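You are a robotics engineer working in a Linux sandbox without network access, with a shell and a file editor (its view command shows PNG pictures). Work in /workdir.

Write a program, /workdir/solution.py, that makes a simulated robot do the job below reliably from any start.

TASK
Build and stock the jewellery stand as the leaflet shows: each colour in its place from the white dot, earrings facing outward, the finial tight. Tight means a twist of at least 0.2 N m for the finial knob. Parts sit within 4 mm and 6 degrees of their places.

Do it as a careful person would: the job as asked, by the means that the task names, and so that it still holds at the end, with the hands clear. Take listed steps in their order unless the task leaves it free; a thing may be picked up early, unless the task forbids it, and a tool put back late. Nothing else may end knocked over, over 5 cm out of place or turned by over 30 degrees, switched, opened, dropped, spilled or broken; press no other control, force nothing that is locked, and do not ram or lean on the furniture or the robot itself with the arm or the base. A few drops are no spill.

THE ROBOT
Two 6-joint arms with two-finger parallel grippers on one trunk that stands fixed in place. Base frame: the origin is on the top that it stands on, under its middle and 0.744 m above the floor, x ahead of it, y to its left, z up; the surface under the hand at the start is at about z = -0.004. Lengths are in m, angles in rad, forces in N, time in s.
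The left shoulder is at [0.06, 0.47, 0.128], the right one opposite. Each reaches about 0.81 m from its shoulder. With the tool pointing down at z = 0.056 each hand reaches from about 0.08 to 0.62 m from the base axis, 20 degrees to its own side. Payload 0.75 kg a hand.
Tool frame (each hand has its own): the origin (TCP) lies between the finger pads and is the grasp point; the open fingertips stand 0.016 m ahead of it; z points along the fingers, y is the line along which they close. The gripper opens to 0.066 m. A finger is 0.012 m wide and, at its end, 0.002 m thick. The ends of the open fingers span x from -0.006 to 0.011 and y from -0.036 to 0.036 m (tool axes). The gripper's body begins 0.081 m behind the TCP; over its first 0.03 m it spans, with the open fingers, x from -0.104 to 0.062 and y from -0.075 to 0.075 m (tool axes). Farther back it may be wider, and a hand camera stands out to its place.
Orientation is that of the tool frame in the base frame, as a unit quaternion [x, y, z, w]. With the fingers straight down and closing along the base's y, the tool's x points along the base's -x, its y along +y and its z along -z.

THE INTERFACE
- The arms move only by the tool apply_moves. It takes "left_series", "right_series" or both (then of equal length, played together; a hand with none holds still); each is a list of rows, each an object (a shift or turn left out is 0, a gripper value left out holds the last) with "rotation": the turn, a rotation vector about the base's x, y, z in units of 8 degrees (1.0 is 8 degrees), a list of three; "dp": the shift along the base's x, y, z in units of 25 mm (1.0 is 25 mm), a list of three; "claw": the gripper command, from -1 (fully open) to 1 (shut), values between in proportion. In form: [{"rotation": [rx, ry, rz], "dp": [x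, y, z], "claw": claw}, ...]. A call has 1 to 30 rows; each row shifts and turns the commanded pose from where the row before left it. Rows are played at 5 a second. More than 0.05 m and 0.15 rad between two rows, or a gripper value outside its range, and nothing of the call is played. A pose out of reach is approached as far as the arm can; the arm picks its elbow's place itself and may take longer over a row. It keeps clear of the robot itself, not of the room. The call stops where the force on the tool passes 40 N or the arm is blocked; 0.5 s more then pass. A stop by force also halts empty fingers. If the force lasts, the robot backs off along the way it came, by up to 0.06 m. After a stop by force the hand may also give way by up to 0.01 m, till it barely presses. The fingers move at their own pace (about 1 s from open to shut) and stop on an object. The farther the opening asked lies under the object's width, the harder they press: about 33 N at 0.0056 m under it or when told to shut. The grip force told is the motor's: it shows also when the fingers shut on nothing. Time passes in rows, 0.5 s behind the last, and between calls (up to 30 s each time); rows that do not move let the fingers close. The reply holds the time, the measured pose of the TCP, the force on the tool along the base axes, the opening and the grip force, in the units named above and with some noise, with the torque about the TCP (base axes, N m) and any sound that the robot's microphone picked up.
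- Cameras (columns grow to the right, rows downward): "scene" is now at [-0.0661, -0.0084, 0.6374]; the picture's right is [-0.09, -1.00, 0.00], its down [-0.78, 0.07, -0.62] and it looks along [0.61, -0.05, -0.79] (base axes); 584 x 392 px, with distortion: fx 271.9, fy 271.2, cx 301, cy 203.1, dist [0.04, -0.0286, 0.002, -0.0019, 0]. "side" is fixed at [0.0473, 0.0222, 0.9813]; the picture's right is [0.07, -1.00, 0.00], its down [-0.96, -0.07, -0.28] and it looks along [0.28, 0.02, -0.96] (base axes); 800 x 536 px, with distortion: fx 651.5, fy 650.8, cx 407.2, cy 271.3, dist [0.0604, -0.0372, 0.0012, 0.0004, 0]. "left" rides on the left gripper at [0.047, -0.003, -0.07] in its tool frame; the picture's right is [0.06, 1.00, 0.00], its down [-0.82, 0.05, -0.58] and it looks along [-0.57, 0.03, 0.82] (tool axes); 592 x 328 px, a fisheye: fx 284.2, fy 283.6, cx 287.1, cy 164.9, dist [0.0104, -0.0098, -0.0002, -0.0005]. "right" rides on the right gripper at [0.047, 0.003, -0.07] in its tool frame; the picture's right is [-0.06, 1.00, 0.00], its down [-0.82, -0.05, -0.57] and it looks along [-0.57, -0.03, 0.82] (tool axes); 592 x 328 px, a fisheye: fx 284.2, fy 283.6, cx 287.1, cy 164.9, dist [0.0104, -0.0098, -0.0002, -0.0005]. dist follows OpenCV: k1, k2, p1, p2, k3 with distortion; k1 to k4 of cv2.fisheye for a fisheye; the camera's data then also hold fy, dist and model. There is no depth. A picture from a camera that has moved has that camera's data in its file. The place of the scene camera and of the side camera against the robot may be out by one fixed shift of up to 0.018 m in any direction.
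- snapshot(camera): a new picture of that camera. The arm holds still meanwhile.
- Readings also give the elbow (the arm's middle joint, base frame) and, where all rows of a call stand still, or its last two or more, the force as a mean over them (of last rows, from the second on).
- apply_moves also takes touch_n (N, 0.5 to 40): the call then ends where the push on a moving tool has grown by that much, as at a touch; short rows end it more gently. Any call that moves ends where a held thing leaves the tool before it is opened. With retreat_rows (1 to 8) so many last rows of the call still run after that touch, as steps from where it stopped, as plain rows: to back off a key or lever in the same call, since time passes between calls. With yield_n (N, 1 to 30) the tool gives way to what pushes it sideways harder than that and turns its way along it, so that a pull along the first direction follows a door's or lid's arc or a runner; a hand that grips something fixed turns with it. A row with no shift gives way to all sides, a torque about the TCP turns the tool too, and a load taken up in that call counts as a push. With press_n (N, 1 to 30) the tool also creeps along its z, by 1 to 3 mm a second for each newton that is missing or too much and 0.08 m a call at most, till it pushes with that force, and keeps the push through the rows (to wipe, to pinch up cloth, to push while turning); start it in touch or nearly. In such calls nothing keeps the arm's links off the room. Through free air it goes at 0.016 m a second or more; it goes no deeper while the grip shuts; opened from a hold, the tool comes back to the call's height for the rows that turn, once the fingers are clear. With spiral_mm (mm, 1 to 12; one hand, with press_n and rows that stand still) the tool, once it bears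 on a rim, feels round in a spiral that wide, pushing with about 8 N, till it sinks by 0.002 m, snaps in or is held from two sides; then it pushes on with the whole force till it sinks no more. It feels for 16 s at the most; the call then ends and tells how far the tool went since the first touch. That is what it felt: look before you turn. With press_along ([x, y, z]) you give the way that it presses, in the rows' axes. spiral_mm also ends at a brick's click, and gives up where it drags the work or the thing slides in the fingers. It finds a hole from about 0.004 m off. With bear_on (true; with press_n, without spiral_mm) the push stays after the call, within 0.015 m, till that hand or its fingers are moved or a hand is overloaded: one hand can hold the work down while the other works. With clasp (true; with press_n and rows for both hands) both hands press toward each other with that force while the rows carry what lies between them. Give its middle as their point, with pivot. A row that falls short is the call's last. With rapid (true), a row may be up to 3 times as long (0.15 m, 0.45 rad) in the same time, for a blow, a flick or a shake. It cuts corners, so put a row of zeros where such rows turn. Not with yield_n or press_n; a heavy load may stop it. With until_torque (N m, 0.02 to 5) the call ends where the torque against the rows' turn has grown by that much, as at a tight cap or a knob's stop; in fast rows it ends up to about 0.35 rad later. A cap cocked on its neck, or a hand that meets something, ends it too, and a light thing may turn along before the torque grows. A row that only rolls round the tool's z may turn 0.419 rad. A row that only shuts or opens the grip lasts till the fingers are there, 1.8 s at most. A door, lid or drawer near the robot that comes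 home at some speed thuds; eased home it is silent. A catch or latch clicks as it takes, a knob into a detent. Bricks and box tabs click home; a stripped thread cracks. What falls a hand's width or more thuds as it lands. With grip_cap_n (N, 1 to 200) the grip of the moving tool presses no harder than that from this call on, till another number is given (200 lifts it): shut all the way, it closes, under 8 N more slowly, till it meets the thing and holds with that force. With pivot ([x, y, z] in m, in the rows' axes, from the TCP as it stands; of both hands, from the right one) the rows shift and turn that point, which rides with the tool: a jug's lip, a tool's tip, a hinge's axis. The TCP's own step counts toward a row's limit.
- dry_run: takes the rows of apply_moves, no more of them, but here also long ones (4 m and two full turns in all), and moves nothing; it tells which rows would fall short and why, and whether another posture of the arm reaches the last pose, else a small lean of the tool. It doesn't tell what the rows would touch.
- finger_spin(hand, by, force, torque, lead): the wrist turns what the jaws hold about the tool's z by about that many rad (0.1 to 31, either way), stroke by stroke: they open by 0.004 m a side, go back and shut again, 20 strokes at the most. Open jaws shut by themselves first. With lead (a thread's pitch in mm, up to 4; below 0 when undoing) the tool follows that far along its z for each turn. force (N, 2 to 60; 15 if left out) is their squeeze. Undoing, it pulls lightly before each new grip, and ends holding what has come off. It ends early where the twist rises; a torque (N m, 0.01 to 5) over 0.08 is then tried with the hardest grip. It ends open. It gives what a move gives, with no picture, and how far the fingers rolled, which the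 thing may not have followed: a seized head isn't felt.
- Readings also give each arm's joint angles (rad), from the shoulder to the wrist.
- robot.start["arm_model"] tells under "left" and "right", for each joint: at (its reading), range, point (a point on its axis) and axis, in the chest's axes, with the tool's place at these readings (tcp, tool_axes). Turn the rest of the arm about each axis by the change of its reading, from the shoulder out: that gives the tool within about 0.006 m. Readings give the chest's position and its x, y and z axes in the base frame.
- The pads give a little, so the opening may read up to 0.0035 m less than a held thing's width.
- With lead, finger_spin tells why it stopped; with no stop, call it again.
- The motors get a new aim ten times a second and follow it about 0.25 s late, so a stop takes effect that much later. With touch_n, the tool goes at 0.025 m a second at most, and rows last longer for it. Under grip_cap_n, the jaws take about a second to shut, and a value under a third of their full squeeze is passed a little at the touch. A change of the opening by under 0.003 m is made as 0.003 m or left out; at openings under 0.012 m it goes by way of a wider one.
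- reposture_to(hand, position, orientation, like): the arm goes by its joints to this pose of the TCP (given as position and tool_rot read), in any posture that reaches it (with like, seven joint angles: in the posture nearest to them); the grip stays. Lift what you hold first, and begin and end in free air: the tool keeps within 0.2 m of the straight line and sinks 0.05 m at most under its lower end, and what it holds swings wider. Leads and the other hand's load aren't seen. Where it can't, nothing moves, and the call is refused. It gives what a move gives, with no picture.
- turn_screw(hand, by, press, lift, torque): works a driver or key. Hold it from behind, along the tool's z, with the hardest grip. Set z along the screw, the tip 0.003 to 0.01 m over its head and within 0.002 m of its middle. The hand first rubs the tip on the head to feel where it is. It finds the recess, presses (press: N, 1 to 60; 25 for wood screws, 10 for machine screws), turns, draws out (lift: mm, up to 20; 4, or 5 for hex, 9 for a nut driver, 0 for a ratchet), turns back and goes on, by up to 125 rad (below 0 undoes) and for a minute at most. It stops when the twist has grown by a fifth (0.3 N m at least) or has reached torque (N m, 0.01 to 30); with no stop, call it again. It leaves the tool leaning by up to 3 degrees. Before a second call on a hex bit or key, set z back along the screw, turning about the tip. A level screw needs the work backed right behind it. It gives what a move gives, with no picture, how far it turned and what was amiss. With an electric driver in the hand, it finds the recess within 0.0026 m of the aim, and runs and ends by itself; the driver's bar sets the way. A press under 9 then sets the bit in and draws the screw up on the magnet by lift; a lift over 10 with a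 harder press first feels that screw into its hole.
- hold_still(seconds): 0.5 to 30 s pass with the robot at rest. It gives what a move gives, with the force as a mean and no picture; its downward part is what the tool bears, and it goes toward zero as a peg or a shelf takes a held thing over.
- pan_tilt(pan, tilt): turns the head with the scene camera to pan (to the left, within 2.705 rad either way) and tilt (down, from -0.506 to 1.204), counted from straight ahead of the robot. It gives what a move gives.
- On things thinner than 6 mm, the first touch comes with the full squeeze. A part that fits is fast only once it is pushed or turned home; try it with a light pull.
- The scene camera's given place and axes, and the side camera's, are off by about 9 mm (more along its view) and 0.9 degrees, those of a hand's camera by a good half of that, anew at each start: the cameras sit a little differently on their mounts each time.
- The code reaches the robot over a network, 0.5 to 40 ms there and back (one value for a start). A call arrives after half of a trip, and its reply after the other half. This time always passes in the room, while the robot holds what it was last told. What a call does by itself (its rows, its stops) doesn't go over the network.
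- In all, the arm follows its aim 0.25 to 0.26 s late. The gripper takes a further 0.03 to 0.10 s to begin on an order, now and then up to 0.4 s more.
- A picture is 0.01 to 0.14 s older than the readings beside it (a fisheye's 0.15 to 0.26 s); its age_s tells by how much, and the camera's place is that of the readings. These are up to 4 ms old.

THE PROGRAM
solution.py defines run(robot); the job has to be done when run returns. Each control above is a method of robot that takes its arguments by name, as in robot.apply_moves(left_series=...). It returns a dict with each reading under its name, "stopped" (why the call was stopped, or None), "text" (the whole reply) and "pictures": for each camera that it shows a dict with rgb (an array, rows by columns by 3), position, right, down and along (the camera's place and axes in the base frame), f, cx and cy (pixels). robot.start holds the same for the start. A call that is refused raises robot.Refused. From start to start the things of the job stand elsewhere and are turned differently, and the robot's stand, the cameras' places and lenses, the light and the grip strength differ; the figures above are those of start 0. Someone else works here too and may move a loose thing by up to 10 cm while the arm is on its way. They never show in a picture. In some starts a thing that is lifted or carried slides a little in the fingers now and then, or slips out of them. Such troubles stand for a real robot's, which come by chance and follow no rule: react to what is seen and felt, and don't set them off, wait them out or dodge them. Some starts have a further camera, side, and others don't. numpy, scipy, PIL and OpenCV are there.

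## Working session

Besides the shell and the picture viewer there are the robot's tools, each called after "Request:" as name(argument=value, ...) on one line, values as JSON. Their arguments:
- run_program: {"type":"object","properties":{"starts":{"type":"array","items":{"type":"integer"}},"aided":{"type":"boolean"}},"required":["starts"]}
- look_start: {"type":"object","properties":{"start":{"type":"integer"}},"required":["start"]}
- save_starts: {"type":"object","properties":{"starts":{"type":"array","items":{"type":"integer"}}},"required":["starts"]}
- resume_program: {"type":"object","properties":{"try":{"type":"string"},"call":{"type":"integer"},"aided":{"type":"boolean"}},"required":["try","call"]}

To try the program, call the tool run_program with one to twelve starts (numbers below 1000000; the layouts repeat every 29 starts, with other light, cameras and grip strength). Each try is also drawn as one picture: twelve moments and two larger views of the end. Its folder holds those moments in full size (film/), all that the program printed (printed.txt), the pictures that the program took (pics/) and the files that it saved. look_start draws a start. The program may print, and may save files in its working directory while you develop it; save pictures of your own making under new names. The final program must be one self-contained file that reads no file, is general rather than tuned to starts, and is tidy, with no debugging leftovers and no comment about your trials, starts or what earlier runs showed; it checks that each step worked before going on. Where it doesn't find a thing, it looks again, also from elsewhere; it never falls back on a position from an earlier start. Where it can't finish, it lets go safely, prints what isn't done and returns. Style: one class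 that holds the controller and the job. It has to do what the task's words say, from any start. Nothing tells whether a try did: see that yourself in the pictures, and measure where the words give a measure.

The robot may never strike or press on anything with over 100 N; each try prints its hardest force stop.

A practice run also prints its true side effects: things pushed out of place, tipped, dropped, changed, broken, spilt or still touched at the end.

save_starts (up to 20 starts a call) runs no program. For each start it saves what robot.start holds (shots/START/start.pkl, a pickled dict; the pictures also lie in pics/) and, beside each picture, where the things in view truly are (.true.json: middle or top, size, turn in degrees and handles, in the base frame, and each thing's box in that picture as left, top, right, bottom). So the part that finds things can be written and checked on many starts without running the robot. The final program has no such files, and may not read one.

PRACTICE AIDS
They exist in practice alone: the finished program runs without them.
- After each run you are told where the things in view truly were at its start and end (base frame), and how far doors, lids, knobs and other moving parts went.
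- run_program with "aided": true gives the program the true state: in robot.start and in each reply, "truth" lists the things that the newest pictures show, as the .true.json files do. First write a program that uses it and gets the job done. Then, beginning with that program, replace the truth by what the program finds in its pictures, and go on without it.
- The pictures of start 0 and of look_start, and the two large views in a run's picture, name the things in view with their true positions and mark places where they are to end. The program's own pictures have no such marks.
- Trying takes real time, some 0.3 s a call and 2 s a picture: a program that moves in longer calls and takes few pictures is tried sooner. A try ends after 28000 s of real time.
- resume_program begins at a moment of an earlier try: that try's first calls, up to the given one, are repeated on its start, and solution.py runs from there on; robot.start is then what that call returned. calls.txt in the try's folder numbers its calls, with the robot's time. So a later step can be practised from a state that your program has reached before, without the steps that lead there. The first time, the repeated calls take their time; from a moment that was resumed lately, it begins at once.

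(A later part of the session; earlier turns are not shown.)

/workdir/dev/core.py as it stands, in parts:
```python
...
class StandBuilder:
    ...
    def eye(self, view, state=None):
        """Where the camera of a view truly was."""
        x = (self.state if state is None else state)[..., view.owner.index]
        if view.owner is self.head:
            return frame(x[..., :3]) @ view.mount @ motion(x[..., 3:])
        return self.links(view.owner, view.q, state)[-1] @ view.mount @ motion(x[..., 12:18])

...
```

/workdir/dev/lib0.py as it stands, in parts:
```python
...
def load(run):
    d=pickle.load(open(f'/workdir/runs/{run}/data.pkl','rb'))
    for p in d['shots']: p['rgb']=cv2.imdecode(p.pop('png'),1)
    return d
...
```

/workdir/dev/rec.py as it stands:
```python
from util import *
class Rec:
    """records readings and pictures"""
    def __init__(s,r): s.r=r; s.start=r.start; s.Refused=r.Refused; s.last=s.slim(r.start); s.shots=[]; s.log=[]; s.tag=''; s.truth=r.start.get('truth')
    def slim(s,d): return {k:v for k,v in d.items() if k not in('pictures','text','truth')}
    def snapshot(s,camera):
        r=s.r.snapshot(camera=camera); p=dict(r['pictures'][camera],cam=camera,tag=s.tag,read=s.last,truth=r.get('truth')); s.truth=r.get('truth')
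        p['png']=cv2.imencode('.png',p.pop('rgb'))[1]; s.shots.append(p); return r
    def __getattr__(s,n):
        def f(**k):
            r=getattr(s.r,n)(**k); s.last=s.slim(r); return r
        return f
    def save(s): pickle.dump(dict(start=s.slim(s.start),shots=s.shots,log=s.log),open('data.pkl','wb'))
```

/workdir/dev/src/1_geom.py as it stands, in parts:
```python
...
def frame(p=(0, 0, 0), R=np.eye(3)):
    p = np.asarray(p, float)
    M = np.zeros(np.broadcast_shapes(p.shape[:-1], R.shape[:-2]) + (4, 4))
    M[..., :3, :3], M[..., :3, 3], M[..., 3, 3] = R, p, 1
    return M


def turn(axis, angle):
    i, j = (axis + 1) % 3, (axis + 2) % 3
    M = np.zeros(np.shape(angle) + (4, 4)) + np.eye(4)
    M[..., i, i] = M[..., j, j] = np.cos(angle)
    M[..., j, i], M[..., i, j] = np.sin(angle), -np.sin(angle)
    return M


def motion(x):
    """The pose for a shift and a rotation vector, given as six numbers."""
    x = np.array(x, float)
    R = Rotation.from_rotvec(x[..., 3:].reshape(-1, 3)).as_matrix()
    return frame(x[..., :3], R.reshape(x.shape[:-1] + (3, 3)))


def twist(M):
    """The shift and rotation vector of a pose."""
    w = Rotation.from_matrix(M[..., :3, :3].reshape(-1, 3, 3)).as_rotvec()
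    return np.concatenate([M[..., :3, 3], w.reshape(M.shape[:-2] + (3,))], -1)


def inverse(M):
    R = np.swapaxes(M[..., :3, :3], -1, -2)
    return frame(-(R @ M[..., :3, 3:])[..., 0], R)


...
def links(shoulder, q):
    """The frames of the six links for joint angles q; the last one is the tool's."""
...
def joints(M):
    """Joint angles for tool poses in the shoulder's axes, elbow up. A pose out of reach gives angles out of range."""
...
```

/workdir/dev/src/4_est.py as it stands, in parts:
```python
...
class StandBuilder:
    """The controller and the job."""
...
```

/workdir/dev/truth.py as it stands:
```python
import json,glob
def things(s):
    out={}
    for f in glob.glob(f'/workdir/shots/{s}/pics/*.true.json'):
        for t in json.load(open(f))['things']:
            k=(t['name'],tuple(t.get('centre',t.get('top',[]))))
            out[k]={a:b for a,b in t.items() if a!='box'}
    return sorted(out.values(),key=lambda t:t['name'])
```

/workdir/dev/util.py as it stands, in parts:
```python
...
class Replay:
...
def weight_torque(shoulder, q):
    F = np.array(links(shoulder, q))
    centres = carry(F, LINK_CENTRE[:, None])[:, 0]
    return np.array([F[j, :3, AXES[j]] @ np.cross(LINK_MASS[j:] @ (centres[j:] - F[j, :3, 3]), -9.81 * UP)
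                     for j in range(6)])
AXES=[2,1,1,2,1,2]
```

```bash
cd /workdir/dev; cat > /tmp/a.py <<'E'
import sys; sys.path.insert(0,'/workdir/dev')
from util import *
d=pickle.load(open('/workdir/runs/012_start23/data.pkl','rb'))
for n,path,q,r in d['log'][-7:]:
    print(n,len(path),path[0],path[-1],q,r['right_position'],r['time'],[k for k in r if 'short' in k or 'row' in k])
for i in (-3,-2):
  n,path,q,r=d['log'][i]
  print(path)
  print({k:v for k,v in r.items() if 'left' not in k})
E
python /tmp/a.py
```

```text
right 20 [-0.06 -0.49  1.64  0.03  1.79 -0.03] [ 1.15  0.34  1.16  0.03  1.47 -0.16] [ 1.14  0.34  1.15  0.05  1.5  -0.17] [0.2553, -0.0252, 0.2192] 64.1 []
right 18 [ 1.15  0.37  1.11  0.03  1.5  -0.29] [ 1.25  0.81  0.5  -0.16  1.72 -2.19] [ 1.25  0.93  0.29 -0.16  1.86 -2.21] [0.2709, 0.0591, 0.1647] 68.2 []
right 13 [ 1.19  0.84  0.47 -0.09  1.76 -2.15] [ 0.55  0.65  0.91  0.68  1.69 -1.7 ] [ 1.25  0.93  0.29 -0.16  1.86 -2.21] [0.2709, 0.0591, 0.1646] 69.0 []
right 34 [ 0.81  0.73  0.72  0.37  1.72 -1.78] [0.3  0.51 0.96 1.24 1.72 2.04] [ 1.26  0.93  0.31 -0.18  1.85 -2.21] [0.2679, 0.061, 0.1606] 70.5 []
right 10 [0.53 0.5  1.06 0.82 1.57 0.47] [ 0.66 -0.17  2.36  0.42  0.55  0.54] [ 1.56  0.73  1.63 -2.1   1.04 -1.32] [0.2137, 0.1182, 0.0908] 73.7 []
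right 29 [ 0.72  0.02  2.31 -0.1   0.68  0.94] [ 0.55 -1.06  2.95  1.55  0.26  2.77] [ 1.58  0.69  1.7  -1.81  0.94 -1.67] [0.2132, 0.0799, 0.041] 76.0 []
right 28 [ 0.59 -0.66  2.73  1.08  0.39  1.88] [-0.27 -1.52  3.13  3.5   0.34  2.28] [ 1.58  0.69  1.7  -1.87  0.92 -1.74] [0.2077, 0.0891, 0.0433] 77.2 ['stopped in row 4 (right hand)']
[[ 0.53  0.5   1.06  0.82  1.57  0.47]
 [ 0.55  0.41  1.24  0.76  1.42  0.48]
 [ 0.57  0.31  1.43  0.71  1.28  0.49]
 [ 0.59  0.21  1.61  0.65  1.13  0.5 ]
 [ 0.61  0.12  1.8   0.59  0.99  0.51]
 [ 0.62  0.02  1.99  0.54  0.84  0.52]
 [ 0.64 -0.07  2.17  0.48  0.69  0.53]
 [ 0.66 -0.17  2.36  0.42  0.55  0.54]
 [ 0.66 -0.17  2.36  0.42  0.55  0.54]
 [ 0.66 -0.17  2.36  0.42  0.55  0.54]]
{'stopped': None, 'time': 73.7, 'right_position': [0.2137, 0.1182, 0.0908], 'right_tool_rot': [0.559, 0.462, 0.689, -0.021], 'right_wrist_force': [2.2, -0.6, 23.4], 'right_moment': [-2.47, 1.04, 0.38], 'right_opening': 0.0659, 'right_gripper_force': 0.1, 'right_joint angles': [1.562, 0.728, 0.0, 1.627, -2.1, 1.04, -1.319], 'right_elbow': [0.062, -0.2261, 0.3118], 'right hand out of reach, approached as far as the arm can': "row 13 (row 13: the arm would meet the robot's body; short by 0.02 m and 0.087 rad)", "right joints allow a turn about the tool's z of": [4.189, -1.745], 'chest position': [0.0001, -0.0002, 0.128], 'chest axes': [[1.0, 0.0, 0.0001], [0.0, 1.0, 0.0], [-0.0001, 0.0, 1.0]], 'head pan, tilt': [0.4, 1.098]}
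[[ 0.72  0.02  2.31 -0.1   0.68  0.94]
 [ 0.71 -0.03  2.34 -0.04  0.66  1.01]
 [ 0.71 -0.07  2.36  0.02  0.64  1.08]
 [ 0.7  -0.11  2.39  0.09  0.63  1.15]
 [ 0.69 -0.15  2.41  0.15  0.61  1.22]
 [ 0.69 -0.19  2.44  0.22  0.6   1.29]
 [ 0.68 -0.23  2.46  0.28  0.58  1.36]
 [ 0.67 -0.27  2.48  0.34  0.56  1.43]
 [ 0.67 -0.32  2.51  0.41  0.55  1.5 ]
 [ 0.66 -0.36  2.53  0.47  0.53  1.57]
 [ 0.65 -0.4   2.56  0.53  0.52  1.64]
 [ 0.65 -0.44  2.58  0.6   0.5   1.71]
 [ 0.64 -0.48  2.61  0.66  0.49  1.78]
 [ 0.63 -0.52  2.63  0.72  0.47  1.85]
 [ 0.63 -0.56  2.65  0.79  0.45  1.92]
 [ 0.62 -0.61  2.68  0.85  0.44  1.99]
 [ 0.61 -0.65  2.7   0.92  0.42  2.06]
 [ 0.61 -0.69  2.73  0.98  0.41  2.13]
 [ 0.6  -0.73  2.75  1.04  0.39  2.2 ]
 [ 0.59 -0.77  2.78  1.11  0.37  2.27]
 [ 0.59 -0.81  2.8   1.17  0.36  2.34]
 [ 0.58 -0.85  2.83  1.23  0.34  2.42]
 [ 0.57 -0.9   2.85  1.3   0.33  2.49]
 [ 0.57 -0.94  2.87  1.36  0.31  2.56]
 [ 0.56 -0.98  2.9   1.43  0.3   2.63]
 [ 0.55 -1.02  2.92  1.49  0.28  2.7 ]
 [ 0.55 -1.06  2.95  1.55  0.26  2.77]
 [ 0.55 -1.06  2.95  1.55  0.26  2.77]
 [ 0.55 -1.06  2.95  1.55  0.26  2.77]]
{'stopped': None, 'time': 76.0, 'right_position': [0.2132, 0.0799, 0.041], 'right_tool_rot': [0.588, 0.555, 0.583, 0.086], 'right_wrist_force': [6.4, 4.9, 27.2], 'right_mean force': [6.09, 4.46, 26.92], 'right_moment': [-2.7, 1.12, 0.39], 'right_opening': 0.0659, 'right_gripper_force': 0.1, 'right_joint angles': [1.576, 0.688, 0.0, 1.703, -1.806, 0.935, -1.674], 'right_elbow': [0.0588, -0.233, 0.3221], "right joints allow a turn about the tool's z of": [4.538, -1.396], 'chest position': [0.0001, -0.0002, 0.128], 'chest axes': [[1.0, 0.0, 0.0001], [0.0, 1.0, 0.0], [-0.0001, 0.0, 1.0]], 'head pan, tilt': [0.4, 1.098]}
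```

```bash
cd /workdir/dev; cat > /tmp/a.py <<'E'
import sys; sys.path.insert(0,'/workdir/dev')
from util import *
d=pickle.load(open('/workdir/runs/012_start23/data.pkl','rb'))
for i in (-6,-5,-4):
  n,path,q,r=d['log'][i]
  if i==-6: print(path)
  print({k:v for k,v in r.items() if 'left' not in k and 'chest' not in k})
import glob
for f in sorted(glob.glob('/workdir/runs/01[12]*/data.pkl')):
  d=pickle.load(open(f,'rb'))
  for i,(n,path,q,r) in enumerate(d['log']):
    ex={k:v for k,v in r.items() if not k.startswith(('left_','right_','chest','head','time','stopped')) and 'allow' not in k}
    if ex and '23' not in f: print(f[-22:-9],i,n,path[-1],q,ex)
E
python /tmp/a.py
```

```text
[[ 1.15  0.37  1.11  0.03  1.5  -0.29]
 [ 1.16  0.4   1.07  0.01  1.51 -0.42]
 [ 1.16  0.43  1.03  0.    1.53 -0.55]
 [ 1.17  0.46  0.99 -0.01  1.54 -0.67]
 [ 1.17  0.49  0.95 -0.02  1.56 -0.8 ]
 [ 1.18  0.52  0.91 -0.04  1.57 -0.92]
 [ 1.19  0.55  0.87 -0.05  1.59 -1.05]
 [ 1.19  0.58  0.83 -0.06  1.6  -1.18]
 [ 1.2   0.6   0.79 -0.07  1.61 -1.3 ]
 [ 1.21  0.63  0.75 -0.09  1.63 -1.43]
 [ 1.21  0.66  0.71 -0.1   1.64 -1.56]
 [ 1.22  0.69  0.67 -0.11  1.66 -1.68]
 [ 1.23  0.72  0.63 -0.12  1.67 -1.81]
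 [ 1.23  0.75  0.59 -0.14  1.69 -1.94]
 [ 1.24  0.78  0.55 -0.15  1.7  -2.06]
 [ 1.25  0.81  0.5  -0.16  1.72 -2.19]
 [ 1.25  0.81  0.5  -0.16  1.72 -2.19]
 [ 1.25  0.81  0.5  -0.16  1.72 -2.19]]
{'stopped': None, 'time': 68.2, 'right_position': [0.2709, 0.0591, 0.1647], 'right_tool_rot': [0.988, 0.128, 0.081, 0.01], 'right_wrist_force': [1.9, 3.6, 1.1], 'right_mean force': [0.09, 0.17, 0.48], 'right_moment': [-0.17, 0.1, -0.02], 'right_opening': 0.0659, 'right_gripper_force': 0.1, 'right_joint angles': [1.246, 0.93, 0.0, 0.293, -0.162, 1.861, -2.206], 'right_elbow': [0.1481, -0.2079, 0.26], "right joints allow a turn about the tool's z of": [0.0, 0.0], 'head pan, tilt': [0.4, 1.098]}
{'stopped': None, 'time': 69.0, 'right_position': [0.2709, 0.0591, 0.1646], 'right_tool_rot': [0.988, 0.128, 0.081, 0.01], 'right_wrist_force': [1.1, 3.5, 0.6], 'right_moment': [-0.17, 0.09, -0.01], 'right_opening': 0.0659, 'right_gripper_force': 0.2, 'right_joint angles': [1.246, 0.93, 0.0, 0.295, -0.162, 1.861, -2.206], 'right_elbow': [0.1481, -0.2079, 0.26], 'right hand out of reach, approached as far as the arm can': 'row 1 (row 1: the arm is stretched; short by 0.022 m and 0.122 rad)', "right joints allow a turn about the tool's z of": [5.236, -0.698], 'head pan, tilt': [0.4, 1.098]}
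{'stopped': None, 'time': 70.5, 'right_position': [0.2679, 0.061, 0.1606], 'right_tool_rot': [0.987, 0.136, 0.086, 0.015], 'right_wrist_force': [-1.6, -2.4, -2.0], 'right_moment': [0.14, -0.11, 0.02], 'right_opening': 0.0659, 'right_gripper_force': 0.0, 'right_joint angles': [1.257, 0.929, 0.0, 0.312, -0.175, 1.85, -2.211], 'right_elbow': [0.145, -0.2082, 0.2601], 'right hand out of reach, approached as far as the arm can': 'row 1 (row 1: the arm is stretched; short by 0.008 m and 0.122 rad)', "right joints allow a turn about the tool's z of": [5.236, -0.698], 'head pan, tilt': [0.4, 1.098]}
s/012_start24 5 left [-1.36  0.7   0.44  0.46  1.73  2.19] [-1.27  0.76  0.24  0.27  1.85  1.64] {'left hand out of reach, approached as far as the arm can': 'row 2 (row 2: the arm is stretched; short by 0.005 m and 0.07 rad)'}
```

```bash
cd /workdir/dev; cat > l1.py <<'E'
from util import *
import glob
rows=[]
for fi,f in enumerate(sorted(glob.glob('/workdir/runs/01[12]*/data.pkl'))):
  d=pickle.load(open(f,'rb')); b=StandBuilder(Replay(d))
  for a in b.arms:
    prev=a.q; out=[]
    for i,(n,path,q,r) in enumerate(d['log']):
      if n!=a.name: continue
      if any('reach' in k for k in r): break
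      C=links(a.shoulder,path[-1])[-1]; M=links(a.shoulder,q)[-1]
      dirn=path[-1]-(path[-4] if len(path)>3 else prev)
      out.append((path[-1],q,dirn,M[:3,3]-C[:3,3],twist(M@inverse(C))[3:],weight_torque(a.shoulder,q))); prev=q
    rows.append((f,a,out))
for f,a,out in rows[:2]+rows[12:14]:
  print(f,a.name)
  for c,q,dn,dp,dr,tq in out: print(c,((q-c)*1e3).round(),np.sign(dn)*(abs(dn)>.003),(dp*1e3).round(1),(dr*1e3).round(),tq[1:5])
pickle.dump(rows,open('/tmp/lag.pkl','wb'))
E
python l1.py
```

```text
/workdir/runs/011_start0/data.pkl left
[ 0.1  -0.55  1.7  -0.    1.8  -0.  ] [ 23.   4.  -9. -16.  11.  19.] [ 1. -1.  1. -0. -1.  1.] [-0.7  1.4  1.5] [-12.   5.  -3.] [1.35 3.39 0.01 0.24]
[-0.93  0.23  1.28 -0.    1.64  0.12] [  6.   3.  -5. -16.  12.   2.] [-1.  1. -1.  0. -1.  1.] [-1.1  0.6  0.3] [-2. 18.  3.] [6.03 3.56 0.03 0.12]
[-0.32  0.63  0.82 -0.84  2.   -1.36] [ -2. -15.  23.  12. -13.  -3.] [ 1.  1. -1. -1.  1. -1.] [-1.6  0.1 -0.6] [12. -2. 10.] [ 7.58  3.25  0.35 -0.09]
[-0.17  0.4   1.35 -0.65  1.65  1.96] [  3.   7. -11.  -3.  30.  -5.] [0. 1. 0. 0. 0. 0.] [-2.5  1.6  1.6] [ -1.  23. -11.] [ 6.58  3.21  0.47 -0.2 ]
[-0.23 -0.51  2.38 -0.73  1.01  1.4 ] [ 34.  15.  -8. -13.  45.  35.] [-1. -1.  1. -1. -1. -1.] [-0.7  3.9 -0.7] [ -7.  23. -18.] [1.78 3.49 0.44 0.06]
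[-0.73 -0.14  2.13 -0.64  0.61 -2.13] [ -9. -13.  -1.  60.  22. -62.] [-1.  1. -1.  1. -1. -1.] [-4.4  3.8  0.3] [28.  8.  2.] [3.7  3.42 0.14 0.19]
[-1.71 -0.44  2.34  0.71  1.05 -1.46] [  0. -18.  -0.  -3.  -2.   5.] [0. 1. 0. 0. 0. 0.] [-0.4  0.6  4.6] [-17.   4.  -4.] [ 1.95  3.49 -0.43  0.07]
[-1.19 -0.44  2.38  0.68  0.47  2.25] [-15.  -2. -16. -20.  45.  12.] [ 1.  0.  0. -0. -1.  1.] [-2.5  1.2  2. ] [19.  8. 10.] [ 2.16  3.59 -0.15  0.25]
[-1.29  0.76  0.57  0.34  1.96 -1.98] [-5. -7. 20. 19. -6.  5.] [-0.  1. -1. -1.  1. -1.] [ 0.5  1.8 -1. ] [ 15. -15.  -7.] [ 8.02  3.19 -0.3  -0.13]
[-1.38  0.2   1.4  -0.01  1.52 -2.71] [-11.  44. -31.  19.  35.  -9.] [-1. -1.  1. -1. -1. -1.] [-0.5 -2.7 -9.5] [51. -9. -3.] [ 5.84  3.31 -0.06 -0.13]
[-1.18  0.34  1.4   0.51  1.31 -1.57] [-5. -5.  3.  0.  6. -3.] [ 1.  1.  0.  1. -1.  1.] [-2.6  0.5  1.4] [2. 0. 0.] [ 6.5   3.47 -0.41  0.03]
[-0.88  0.28  1.53  0.48  1.52 -2.01] [-13.  27.   5.  13.   0.  -3.] [ 1. -1.  1. -1.  1. -1.] [ -1.7  -2.6 -10.7] [ 32.   9. -14.] [ 6.03  3.18 -0.39 -0.18]
[-1.02  0.22  1.58  0.13  1.81 -2.87] [ -4.  33. -15.  16.  20.   4.] [-1. -1.  1. -1.  1. -1.] [ 2.1 -0.4 -5.5] [40.  8. -8.] [ 5.51  2.93 -0.12 -0.41]
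[ 0.11 -0.58  1.71 -0.01  1.79 -0.  ] [  9.  15. -23. -12.  11.  -1.] [ 1. -1.  1. -1. -0.  1.] [ 2.7 -0.3  3.7] [-11.   2.   4.] [1.25 3.37 0.01 0.27]
/workdir/runs/011_start0/data.pkl right
[-0.1  -0.55  1.7   0.    1.8   0.  ] [-17.  22. -44.  26.  28. -10.] [-1. -1.  1. -0. -1. -1.] [2.5 1.2 8.2] [22.  3.  4.] [ 1.43  3.36 -0.02  0.25]
[ 1.04  0.42  1.3   0.1   1.08 -0.3 ] [-11.  -8.  -2.  25.  30. -18.] [ 1.  1. -1.  1. -1. -1.] [-1.6 -4.7  4. ] [-5. 25.  6.] [ 7.13  3.73 -0.1   0.31]
[ 0.51  0.6   1.04  0.68  1.52 -1.62] [-10.   7. -25.   5.  49.  14.] [-1.  1. -1.  1.  1. -1.] [-1.5 -5.3  4.9] [-8. 29. 10.] [ 7.71  3.42 -0.51 -0.03]
[ 0.64  0.01  1.93  0.72  0.86 -1.32] [-17.  27. -26.   8.  52.  -8.] [ 1. -1.  1.  1. -1.  1.] [ 1.4 -1.1 -3.1] [-7. 40. 19.] [ 4.86  3.5  -0.39  0.11]
[ 1.41 -0.06  1.84 -0.74  0.68 -2.12] [  7.  29. -21.  32.  66. -30.] [ 1. -1. -1. -1. -1. -1.] [ -0.3  -2.7 -12.6] [-69.  13. -23.] [4.68 3.67 0.23 0.2 ]
[ 1.48 -0.13  2.08 -0.68  0.68  1.1 ] [ -5. -29.  -5.  25.  -0. -36.] [0. 1. 0. 0. 0. 0.] [-0.5 -1.3 12.1] [21.  1. 13.] [3.89 3.69 0.29 0.29]
[0.96 0.05 1.92 0.65 0.42 2.31] [  10.  -12.  -21. -132.   43.  126.] [-1.  1. -1.  1. -1.  1.] [-1.9 -3.4  4.4] [-40.  -1.  -4.] [ 4.97  3.59 -0.1   0.3 ]
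[0.71 0.72 0.55 0.76 1.67 1.86] [  6.   3. -29. -27.  14.  34.] [-1.  1. -1.  1.  1. -1.] [-0.  -0.7  3.5] [-22. -11. -18.] [ 8.05  3.33 -0.31  0.12]
[ 1.33  0.69  0.67 -0.41  1.52 -2.16] [  -2.   82. -178.    4.  132.  -38.] [ 1. -0.  1. -1. -1. -1.] [-0.  -1.   5.4] [-37.  18. -18.] [8.26 3.35 0.15 0.08]
[ 1.12  0.59  1.08  0.24  1.98 -2.73] [  6.  56. -66. -12.  69.  13.] [-1. -1.  1.  1.  1. -1.] [ 1.4  1.  -4. ] [-61.  10.  12.] [ 7.43  2.99 -0.17 -0.43]
[ 0.93  0.38  1.16  0.04  1.6  -2.71] [ 10.  71. -86. -11.  84.   5.] [-1. -1.  1. -1. -1.  0.] [ 0.2  4.5 -7.4] [-62.  31.   7.] [ 6.87  3.28 -0.07 -0.16]
[ 0.86  0.43  1.16 -0.28  1.12 -2.46] [  9.  25. -67.   2.  77. -13.] [-1.  1.  0. -1. -1.  1.] [-2.8  2.3  5.6] [-28.  20.  -1.] [7.2  3.6  0.1  0.15]
[ 0.52  0.36  1.22 -0.22  1.31 -2.31] [  5.  66. -82.  -1.  78. -13.] [-1. -1.  1.  1.  1.  1.] [ 3.4  3.6 -9. ] [-35.  53.   0.] [6.96 3.48 0.05 0.03]
[ 0.04  0.37  1.16  0.03  1.6  -2.54] [  3.  60. -59. -12.  70.   4.] [-1.  0. -1.  1.  1. -1.] [  1.   -0.8 -10.7] [-15.  71.   1.] [ 6.82  3.3  -0.09 -0.14]
[ 0.21  0.47  1.22  0.29  1.89 -2.62] [  4.  20. -73. -11.  69.  21.] [ 1.  1.  1.  1.  1. -1.] [ 3.2 -1.2 12.7] [-21.  14.   6.] [ 6.83  3.06 -0.22 -0.36]
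[ 0.34  0.41  1.4   0.3   1.99 -2.75] [  3.  39. -54.  -8.  61.  16.] [ 1. -1.  1.  0.  1. -1.] [ 3.6 -0.8  2.3] [-29.  40.  10.] [ 6.46  2.86 -0.19 -0.49]
[-0.1  -0.59  1.76  0.01  1.74 -0.01] [-37.  24. -52.  33.  38. -34.] [-1. -1.  1. -1. -1.  1.] [ 1.4 -1.4 10.1] [23.  6. 10.] [ 1.27  3.41 -0.03  0.27]
/workdir/runs/012_start23/data.pkl left
[ 0.1  -0.55  1.7  -0.    1.8  -0.  ] [ 18.  11.  -9. -15.   3.  14.] [ 1. -1.  1.  0.  1.  1.] [2.5 1.  0.5] [-12.   3.  -2.] [1.4  3.4  0.01 0.25]
[-1.09  0.2   1.33  0.    1.61 -0.04] [  4. -11.  24.  -9.  -8.   6.] [-1.  1. -1.  0. -1. -1.] [-2.1  3.4 -2.9] [ 1. 11. -3.] [5.83 3.57 0.   0.13]
[-1.32  0.81  0.61  0.27  1.96 -2.3 ] [-6.  7. -1. 12. 15.  6.] [-1.  1. -1.  1.  1. -1.] [-1.7  2.1 -1.9] [24. -4. -5.] [ 8.22  3.16 -0.24 -0.23]
[-0.52  0.75  0.55 -0.52  2.05  1.9 ] [  0.  60. -66. -11.  52. -30.] [ 1. -0. -0. -1.  0.  1.] [  1.    0.4 -11.3] [30. 43. -2.] [ 8.12  3.09  0.36 -0.15]
[-0.28  0.16  1.69 -0.67  1.48  1.95] [  6.  40. -20.   5.  33.  -5.] [ 1. -1.  1. -1. -1.  1.] [ 1.2  2.4 -8.8] [ 13.  48. -12.] [ 5.48  3.16  0.47 -0.2 ]
[-0.54 -0.73  2.53 -0.62  0.86  1.07] [ 25.  13. -15. -22.  34.  28.] [-1. -1.  1.  1. -1. -1.] [1.  0.2 2.5] [ -4.  17. -10.] [0.77 3.73 0.36 0.25]
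[-0.79 -0.13  2.16 -0.74  0.7  -1.88] [ -8. -19.   8.  52.  11. -46.] [-1.  1. -1. -1. -1. -1.] [-4.2  5.7 -0.2] [28. -4. -2.] [3.61 3.34 0.17 0.12]
[-1.76 -0.61  2.46  0.67  0.96 -1.26] [-14. -32.   6.  -1.  13.  -7.] [0. 1. 0. 0. 0. 0.] [-1.6  4.3  4.8] [-19.   5.  -0.] [ 1.09  3.63 -0.4   0.17]
[-1.32 -0.15  2.2   0.64  0.57  2.15] [ -6.  -7.  -6. -33.  47.  30.] [ 1.  1. -1. -0. -1.  1.] [-2.4  6.1 -0.3] [34.  9. 10.] [ 3.56  3.31 -0.14  0.16]
[-1.52 -0.39  2.18  0.3   0.89  2.53] [-19.  26. -16.   5.  49. -13.] [-1. -1. -1. -1.  1.  1.] [-3.9  2.4 -6.1] [54. -0.  5.] [ 2.55  3.51 -0.1   0.14]
[-1.03  0.05  1.83  0.64  0.81  2.03] [  1.   2.  -3. -28.  32.  32.] [ 1.  1. -1.  1. -1. -1.] [-3.1  4.4 -3.9] [30. 25.  2.] [ 4.94  3.5  -0.2   0.14]
[-0.88 -0.08  1.98  0.74  1.19  1.47] [  7.  29. -23. -29.  16.  34.] [ 1. -1.  1.  1.  1. -1.] [ 0.7 -2.2 -6.4] [17. 41.  0.] [ 4.17  3.3  -0.27 -0.03]
[-0.85 -0.47  2.12  0.17  1.53  1.22] [  1.  25. -25. -13.  25.   6.] [ 1. -1.  1. -1.  1. -1.] [-0.3 -3.1  1.6] [12. 27. -0.] [1.99 3.44 0.02 0.  ]
[ 0.1  -0.57  1.72  0.02  1.78 -0.01] [ 29.  21. -16. -15.  10.  31.] [ 1. -1. -1. -1.  1. -1.] [3.2 3.4 0.2] [-9. 15. -7.] [1.34 3.41 0.   0.26]
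/workdir/runs/012_start23/data.pkl right
[-0.1  -0.55  1.7   0.    1.8   0.  ] [-32.  12. -31.  27.  14. -23.] [-1. -1.  1. -0.  1. -1.] [ 1.9 -1.7  6.7] [19. -7.  2.] [ 1.38  3.37 -0.02  0.25]
[ 1.15  0.34  1.16  0.03  1.47 -0.16] [-12.  -5.  -4.  26.  23.  -8.] [ 1.  1. -1.  0. -1. -1.] [-1.4 -4.   2.9] [-3. 29. -0.] [ 6.69  3.66 -0.06  0.23]
[ 1.25  0.81  0.5  -0.16  1.72 -2.19] [  -2.  118. -212.    0.  144.  -18.] [ 1.  1. -1. -1.  1. -1.] [-0.5 -1.2 -6. ] [-47.  22.  -6.] [ 8.58  3.2  -0.01 -0.04]
```

```bash
cd /workdir/dev; cat > l2.py <<'E'
from util import *
from scipy.optimize import least_squares
import glob
rows=[]
for fi,f in enumerate(sorted(glob.glob('/workdir/runs/01[12]*/data.pkl'))):
  d=pickle.load(open(f,'rb')); b=StandBuilder(Replay(d))
  for a in b.arms:
    out=[]; P=[a.q[None]]; n0=1
    for i,(n,path,q,r) in enumerate(d['log']):
      if n!=a.name: continue
      if any('reach' in k for k in r): break
      P.append(path); n0+=len(path); out.append((n0-1,q,weight_torque(a.shoulder,q)))
    if len(out)>8: rows.append((f,a,np.vstack(P),np.array([o[0] for o in out]),np.array([o[1] for o in out]),np.array([o[2] for o in out]),d['start']))
def sim(a,P,idx,tq,x,k,db):
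    C=links(np.eye(4),P)[-1]; T=frame(x[:3])@C@motion(np.r_[0,0,0,x[3:6]]); Q=joints(T)
    Q=P+(Q-P+np.pi)%(2*np.pi)-np.pi
    q=Q[0]; out=[]
    for c in Q: q=np.clip(q,c-db,c+db); out.append(q)
    return np.array(out)[idx]+k*tq
for f,a,P,idx,qm,tq,st in rows:
    ok=P[idx,2]>.8
    def res(x): return np.r_[((sim(a,P,idx,tq,x[:6]*1e-3,np.r_[0,x[6:10],0]*1e-3,abs(x[10:16])*1e-3)-qm)[ok]*1e3).ravel(),x[:6]*.05,x[6:10]*[.5,.5,.1,.1]]
    s=least_squares(res,np.r_[np.zeros(10),[8]*6],loss='soft_l1',f_scale=5)
    r=s.fun[:-10].reshape(-1,6)
    print(f[-17:-9],a.name[0],s.x[:6].round(0),s.x[6:10].round(1),abs(s.x[10:]).round(),r.std(0).round(1),(twist(links(a.shoulder,a.q)[-1]@turn(1,np.pi))[3:]*1e3).round())
E
OPENBLAS_NUM_THREADS=1 python l2.py
```

```text
1_start0 l [ -1.  -0.   5.  13. -12.   4.] [ 3.4  1.8 12.  -8.5] [ 3. 14.  4.  3.  7.  2.] [6.1 4.9 5.7 3.3 4.7 8. ] [ 7.  6. -2.]
1_start0 r [  0.  -1.  12. -20. -16.   0.] [  3.5   1.6   8.2 -18. ] [ 1. 17. 13.  2.  7.  5.] [4.3 6.9 8.2 2.8 5.4 5.5] [-13.   9.   1.]
_start10 l [ -1.  -0.   7.   3. -18.  -0.] [ 3.3  2.4 16.1  3. ] [ 3. 14. 10.  2.  3.  5.] [4.6 3.9 3.4 2.5 2.9 5.9] [ 4. 14. -1.]
_start10 r [ -0.  -1.   5.   5. -18.   0.] [ 3.5  1.4 12.1  5.4] [ 1. 17.  5.  0.  1.  2.] [2.6 4.3 4.8 1.9 3.9 2.8] [12. 36. -0.]
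_start13 l [ -0.   0.   9.  16. -19.  -2.] [ 3.6  2.1 17.8 12.5] [ 3. 16.  9.  1.  0.  7.] [4.5 5.5 4.  6.2 2.8 7.2] [11.  9.  0.]
_start13 r [ -1.  -0.   7. -16. -14.  -1.] [3.5 1.4 7.7 8. ] [ 2. 15.  6.  3.  4.  2.] [3.  3.7 2.8 2.1 4.1 3.5] [-10.   9.   1.]
_start16 l [ -0.  -0.   8.  18. -14.   1.] [ 3.3  1.4  9.7 20.2] [ 2. 15.  7.  2.  4.  3.] [2.5 3.5 2.9 2.4 3.2 4.3] [11.  8. -1.]
_start16 r [ -0.  -1.   9. -17. -13.   0.] [ 3.6  1.5  9.8 14.4] [ 3. 16.  6.  2.  3.  2.] [4.7 3.7 3.2 3.3 2.6 5.9] [-10.   8.   3.]
_start19 l [ -1.   0.   4.  11. -14.   5.] [ 2.6  2.5 21.5 -0.1] [ 2. 12.  7.  2.  4.  2.] [3.8 3.1 3.6 2.2 3.  4.4] [ 7.  9. -0.]
_start19 r [ -1.  -1.  12. -24. -13.  -2.] [ 3.9  1.9  5.4 -6.6] [ 2. 17.  6.  3.  6.  3.] [1.9 3.9 4.1 2.4 2.7 2.1] [-13.   8.   3.]
_start20 l [ -1.  -1.   5.  10. -18.   2.] [ 4.1  1.  14.1 -3.5] [ 5. 17.  8.  2.  3.  6.] [3.1 4.6 4.2 2.3 4.  2.9] [ 6. 11. -2.]
_start20 r [ -0.  -2.  12. -24. -13.   0.] [ 3.3  1.7 10.1  1.7] [ 4. 14.  6.  2.  4.  1.] [3.2 3.6 5.6 2.7 3.3 4. ] [-16.   9.   2.]
_start23 l [ -2.   2.   6.  11. -13.   1.] [ 4.6  1.1 16.  -2.5] [ 0. 17.  9.  3.  0.  5.] [5.2 3.5 6.7 1.6 4.8 6.1] [ 7. 10. -4.]
_start24 r [ -0.  -0.   7. -14. -14.   0.] [ 2.9  1.4 12.8 16.7] [ 2. 14.  8.  1.  2.  3.] [1.8 4.3 2.3 2.2 2.1 2.7] [-10.   8.   0.]
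_start27 l [ -2.  -0.   4.   6. -10.   0.] [ 3.5  1.4 11.6  1.6] [3. 9. 4. 0. 5. 2.] [4.6 4.1 4.5 1.5 4.3 5.2] [ 6.  7. -3.]
_start27 r [  1.   1.   5.  -1. -18.   1.] [2.8 3.2 8.2 2.1] [ 3. 17.  8.  1.  2.  1.] [2.  4.6 4.3 2.8 4.  4.4] [-2. 12.  5.]
_start28 l [ -2.   1.   5.  10. -13.   1.] [ 2.7  2.1 17.3 10.8] [ 3. 14.  8.  3.  2.  2.] [2.9 4.4 3.4 1.7 2.1 3.9] [ 6.  8. -2.]
_start28 r [ -0.  -2.  12. -22. -10.  -0.] [ 3.5  1.2 12.2 10.1] [ 3. 17.  5.  1.  4.  3.] [2.  3.4 4.2 2.1 3.5 2.8] [-13.   8.   1.]
2_start3 l [-2.  1.  6. 14. -9.  1.] [3.2 1.  3.6 7.2] [ 2. 16.  7.  2.  3.  2.] [2.6 2.9 3.4 2.9 2.8 2.7] [ 7.  9. -1.]
2_start3 r [ -1.  -1.  11. -20. -12.  -0.] [ 3.5  1.7 14.2  9.4] [ 3. 17.  8.  2.  3.  4.] [2.6 3.3 2.1 1.3 2.7 3.7] [-13.   9.   2.]
2_start5 l [ -1.  -0.   4.  -2. -13.   1.] [3.4 2.3 8.9 6. ] [ 2. 14.  7.  0.  2.  4.] [1.7 2.7 2.  1.2 2.4 2.6] [-2. 12. -1.]
2_start5 r [ -1.  -2.  13. -22. -13.   1.] [ 3.6  1.8  8.7 10.3] [ 3. 16.  8.  2.  3.  3.] [1.5 3.2 2.1 1.9 1.9 1.8] [-16.   8.   2.]
2_start9 l [ -2.   1.   7.  12. -12.   2.] [ 3.6  2.1 10.8  1.7] [ 3. 14.  8.  3.  2.  5.] [2.8 4.4 3.8 3.7 2.4 5.5] [10.  9. -0.]
2_start9 r [  0.  -0.   8. -19. -15.  -2.] [ 3.2  1.8 16.   6.3] [ 1. 14.  8.  2.  2.  2.] [2.3 5.  3.5 1.9 3.3 3.9] [-8. 10.  2.]
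```

```bash
cd /workdir/dev; cat > /tmp/a.py <<'E'
import sys; sys.path.insert(0,'/workdir/dev')
from util import *
for s in (3,19):
  d=pickle.load(open(f'/workdir/runs/012_start{s}/data.pkl','rb'))
  for n,path,q,r in d['log'][:22]:
    F=links(np.eye(4),q); T=F[-1][:3,3]; f=np.array(r[n+'_wrist_force']); m=np.array(r[n+'_moment'])
    tau=[F[j][:3,AXES[j]]@(m+np.cross(T-F[j][:3,3],f)) for j in range(6)]
    print(n,f,r.get(n+'_mean force'),m,np.array(tau),np.sign(path[-1]-path[-5]))
E
python /tmp/a.py; cat /workdir/runs/010_start0/solution.py | head -50; head -c 2500 /workdir/runs/010_start0/printed.txt
```

```text
left [2.7 0.  3.4] [3.25, 0.25, 3.11] [ 0.06 -0.1   0.03] [-0.03 -0.23 -1.35 -0.02 -0.76 -0.02] [ 1. -1.  1.  1.  1.  1.]
right [3.8 1.4 3. ] [3.6, -0.1, 3.5] [ 0.07 -0.09 -0.01] [ 0.36  0.08 -1.25  0.43 -0.9   0.02] [-1. -1.  1. -1.  1. -1.]
left [-2.5  5.3 -1.3] [-2.75, 4.87, -1.71] [ 0.11  0.07 -0.01] [0.23 0.56 1.9  0.11 1.32 0.01] [-1.  1. -1.  1. -1. -1.]
left [-1.7 10.3 -2.8] [-2.8, 9.61, -2.4] [-0.11 -0.02 -0.1 ] [1.37 1.05 1.74 0.07 1.82 0.03] [-1.  1. -1.  1.  1.  1.]
left [ 1.2 -0.7  1.7] [1.12, -0.51, 1.62] [ 0.06  0.07 -0.09] [ 0.05 -0.75 -0.58 -0.2  -0.09  0.01] [0. 1. 0. 0. 0. 0.]
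left [-5.7  6.  -2.4] [-4.71, 4.92, -1.73] [-0.05 -0.03 -0.03] [-0.64  0.99  1.62  0.13  1.58  0.05] [-1.  1. -1.  1.  1. -1.]
left [ 2.8 -3.2  0.6] [3.4, -2.89, 1.04] [ 0.02  0.12 -0.09] [ 0.04  0.34 -0.97 -0.22 -0.5  -0.02] [ 1. -1.  1. -1. -1. -1.]
left [-3.7  1.8 -0.9] [-4.11, 1.08, -1.5] [ 0.02 -0.07  0.09] [-0.34  0.02  1.26  0.32  0.65 -0.02] [ 1.  1. -1. -1.  1.  1.]
left [ 1.4 -4.3  1.7] [0.9, -4.87, 1.13] [0.07 0.03 0.07] [-0.1  -0.1  -1.52  0.25 -0.69 -0.03] [-1. -1.  1.  1. -1.  1.]
left [-0.5 -0.6  2. ] [0.73, -0.69, 1.77] [-0.04  0.07 -0.05] [-0.28 -0.71 -0.9   0.14 -0.27 -0.01] [-1.  1. -1.  1.  1. -1.]
left [ 1.1  1.3 -3.1] [0.59, 0.69, -2.32] [-0.07 -0.01 -0.02] [ 0.35  0.86  1.3  -0.07  0.31 -0.  ] [-1. -1. -1. -1.  1.  1.]
left [-0.8  3.4 -0.6] [-0.77, 3.81, -0.59] [0.08 0.03 0.1 ] [ 0.45  0.17  1.13 -0.31  0.77 -0.02] [0. 1. 0. 0. 0. 0.]
left [ 1.2 -4.7 -0.9] [1.73, -4.38, -0.46] [-0.06 -0.04 -0.11] [-0.87  0.4  -1.1   0.14 -1.1   0.03] [ 1. -1.  1. -1.  1. -1.]
left [ 1.1 -2.1 -1.6] [0.49, -0.9, -2.58] [-0.04 -0.04 -0.02] [-0.02  0.47 -0.24  0.08 -0.58 -0.  ] [-1. -1.  1. -1.  1. -1.]
left [ 0.7 -0.8 -2.8] [0.88, 0.21, -2.56] [ 0.01 -0.08  0.04] [-0.14  0.63  0.75 -0.14 -0.09 -0.04] [ 1. -1. -1. -1.  1.  1.]
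right [-4.  -7.  -1.9] [-4.51, -6.59, -2.17] [-0.06  0.06 -0.01] [-0.03  0.73  2.17 -0.    1.69  0.01] [ 1.  1. -1. -1. -1.  1.]
right [2.5 8.3 1.2] [1.82, 8.09, 2.22] [-0.07  0.08 -0.11] [ 0.48  0.14 -1.86 -0.11 -1.61  0.07] [ 1. -1.  1. -1. -1. -1.]
right [2.  4.  1.7] [0.63, 4.33, 1.07] [-0.12  0.06 -0.13] [-0.26 -0.05 -1.41 -0.3  -0.5   0.05] [ 1. -1.  1. -1. -1. -1.]
right [0.7 0.1 1.2] [0.58, 0.23, 1.79] [0.08 0.05 0.08] [-0.16 -0.49 -0.51 -0.2  -0.09  0.  ] [ 1.  1.  1. -1.  1.  1.]
right [-3.2 -2.2 -1.7] [-2.86, -2.22, -1.55] [ 0.03 -0.01 -0.03] [ 0.49  0.21  1.45 -0.07  0.76  0.02] [-1.  1. -1.  1. -1.  1.]
right [-1.9 -0.4  1.3] [-2.31, -0.67, 0.3] [-0.06  0.09  0.09] [ 0.45 -0.43  0.19  0.05  0.51 -0.01] [-1.  1. -1.  1.  1. -1.]
right [-6.8 -3.6 -2.3] [-5.84, -3.22, -2.41] [ 0.07 -0.04 -0.05] [ 0.72  0.46  1.92 -0.21  1.44  0.01] [ 1.  1. -1. -1.  1. -1.]
left [3.  0.  3.2] [2.77, 0.51, 3.89] [0.06 0.19 0.03] [-0.04  0.15 -1.04  0.02 -0.52 -0.02] [ 1. -1.  1.  1. -1.  1.]
right [ 3.2 -1.2  4.2] [3.07, 0.05, 3.58] [-0.01  0.16 -0.02] [-0.2   0.01 -1.36 -0.17 -0.65  0.02] [-1. -1.  1. -1. -1. -1.]
left [-3.4  4.5 -1.8] [-3.42, 4.26, -2.57] [0.13 0.14 0.  ] [-0.03  0.4   1.81 -0.04  1.31 -0.  ] [-1.  1. -1.  1. -1. -1.]
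left [-7.5  1.6 -3.1] [-7.75, 2.08, -2.61] [ 0.02 -0.08  0.14] [-1.17  0.48  1.59  0.34  1.09 -0.06] [ 1.  1. -1. -1.  1. -1.]
left [-8.4  3.4 -2.5] [-8.77, 4.57, -2.8] [-0.1  -0.06  0.06] [-1.18  0.76  1.64 -0.1   1.45  0.01] [-1.  1. -1.  1.  1.  1.]
left [ 0.6 -2.4 -0.6] [0.9, -3.35, -1.34] [-0.15  0.02 -0.08] [-0.19  0.21 -0.36 -0.09 -0.67  0.02] [-1. -1.  1.  1. -1. -1.]
left [-0.4 -1.3  3.4] [-0.09, -0.78, 1.99] [0.1 0.  0.1] [-0.1  -0.78 -1.24  0.4  -0.07 -0.02] [0. 1. 0. 0. 0. 0.]
left [0.1 0.1 1.4] [0.23, -0.06, 1.95] [ 0.08  0.11 -0.12] [-0.07 -0.4  -0.4  -0.03  0.06  0.04] [ 1.  1.  1. -1. -1. -1.]
left [ 3.2 -2.1  0.2] [4.19, -1.29, 0.67] [ 0.04 -0.05  0.09] [ 0.13  0.08 -0.96 -0.34 -0.65 -0.03] [ 1. -1.  1. -1.  1.  1.]
left [-0.2  0.2  2.1] [0.04, 0.21, 1.91] [0.14 0.04 0.09] [ 0.07 -0.56 -0.68  0.09 -0.   -0.01] [-1.  1.  1.  1. -1.  1.]
left [ 0.7  2.8 -1.9] [-0.12, 3.69, -1.69] [-0.12  0.   -0.08] [ 0.3   0.34  1.28 -0.01  0.54  0.04] [-1.  1. -1. -1.  1.  1.]
left [-2.3  4.1  0. ] [-2.19, 3.83, -0.6] [0.12 0.06 0.1 ] [ 0.5  -0.09  1.29 -0.17  0.97 -0.01] [ 1.  1. -1.  1. -1. -1.]
left [ 3.8 -4.3 -0.8] [3.29, -4.12, -0.46] [-0.12 -0.05 -0.09] [-0.73  0.41 -1.36  0.19 -1.25 -0.02] [ 1. -1.  1.  1.  1. -1.]
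left [ 3.  -2.3  1.6] [2.42, -3.03, 0.81] [-0.06 -0.09 -0.03] [-0.03 -0.21 -1.43  0.24 -0.84  0.01] [ 1. -1.  1. -1.  1. -1.]
left [ 1.1 -0.2 -3. ] [0.96, -0.27, -2.95] [ 0.07 -0.15 -0.01] [-0.08  0.69  0.71 -0.02 -0.25  0.02] [ 1. -1. -1. -1.  1. -1.]
right [-3.6 -5.4 -1.4] [-3.13, -4.95, -2.24] [-0.14  0.02  0.  ] [ 0.33  0.32  1.86 -0.02  1.45 -0.  ] [ 1.  1. -1.  1. -1. -1.]
right [-7.7 -3.6 -2.5] [-7.41, -4.26, -2.31] [-0.01 -0.13 -0.12] [ 1.38  0.74  1.96 -0.27  1.52  0.03] [-1.  1. -1.  1.  1. -1.]
right [-2.5 -1.4 -3.4] [-1.13, -0.63, -2.95] [ 0.   -0.12 -0.07] [ 0.5   1.44  1.29 -0.51  0.52 -0.03] [ 1. -1. -1.  1. -1.  1.]
right [4.6 4.4 0.6] [4.11, 3.89, -0.11] [-0.08  0.12  0.13] [-0.7   0.26 -1.51  0.2  -0.89  0.  ] [ 1. -1.  1.  1. -1.  1.]
right [3.1 4.1 1.1] [3.3, 3.9, 1.07] [-0.13  0.07  0.11] [-0.12  0.01 -1.56  0.13 -0.74 -0.06] [ 1. -1.  1. -1. -1. -1.]
right [ 1.1 -3.9 -0.7] [-0.27, -4.46, -1.64] [0.06 0.06 0.03] [-1.02 -0.21  0.9   0.02  0.72  0.05] [ 1.  1. -1. -1.  1. -1.]
right [ 0.  -1.9  1.8] [-0.63, -1.63, 0.56] [-0.13 -0.02 -0.08] [-0.27 -0.73 -0.11 -0.1   0.35 -0.01] [0. 1. 0. 0. 0. 0.]
import sys; sys.path.insert(0,'/workdir/dev')
from lib0 import *
import k0
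def run(robot):
    b=Bot(robot); h='left'; k=b.k[h]; sg=np.array([-1,1,1,-1,1,-1]); sh=np.array([.06,.47,.128])
    q0=k0.joints(sh,T(down(0.3),[.33,.15,.2]))*sg
    print(k.fk(q0).round(4))
    jgo(b,h,q0); out={}; rng=np.random.default_rng(0)
    side=np.array([.03,0,.06,.05,-.1,.08]); up=np.array([0,-.09,0,0,0,0])
    pats={'all3':[(.5,.5),(1,1),(1,1),(.66,.66),(.33,.33),(0,0),(0,0)],
          'seq':[(0,.6),(1,1),(1,1),(.5,1),(0,1),(0,.66),(0,.33),(0,0),(0,0)],
          'ease':[(.5,.5),(1,1),(1,1),(.5,.6),(.2,.3),(.07,.15),(0,.05),(0,0),(0,0)],
          'uponly':[(0,.5),(0,1),(0,.66),(0,.33),(0,0),(0,0)]}
    for name,pat in pats.items():
        L=[]
        for i in range(24):
            d=rng.normal(size=6)*.003*(i>=10)
            b.play(h,[k.fk(q0+d+a*side+c*up) for a,c in pat])
            L.append(np.r_[d,b.q(h)-q0,b.pose(h)[:3,3]-k.fk(q0+d)[:3,3],k.fk(b.q(h),True)[1].T@np.r_[b.last[h+'_wrist_force'],b.last[h+'_moment']],b.last['time']])
        out[name]=np.array(L)
    pickle.dump(out,open('o.pkl','wb'))
[[-9.551e-01 -2.963e-01  7.000e-04  3.298e-01]
 [-2.963e-01  9.551e-01  3.000e-04  1.502e-01]
 [-7.000e-04  1.000e-04 -1.000e+00  2.001e-01]
 [ 0.000e+00  0.000e+00  0.000e+00  1.000e+00]]
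```

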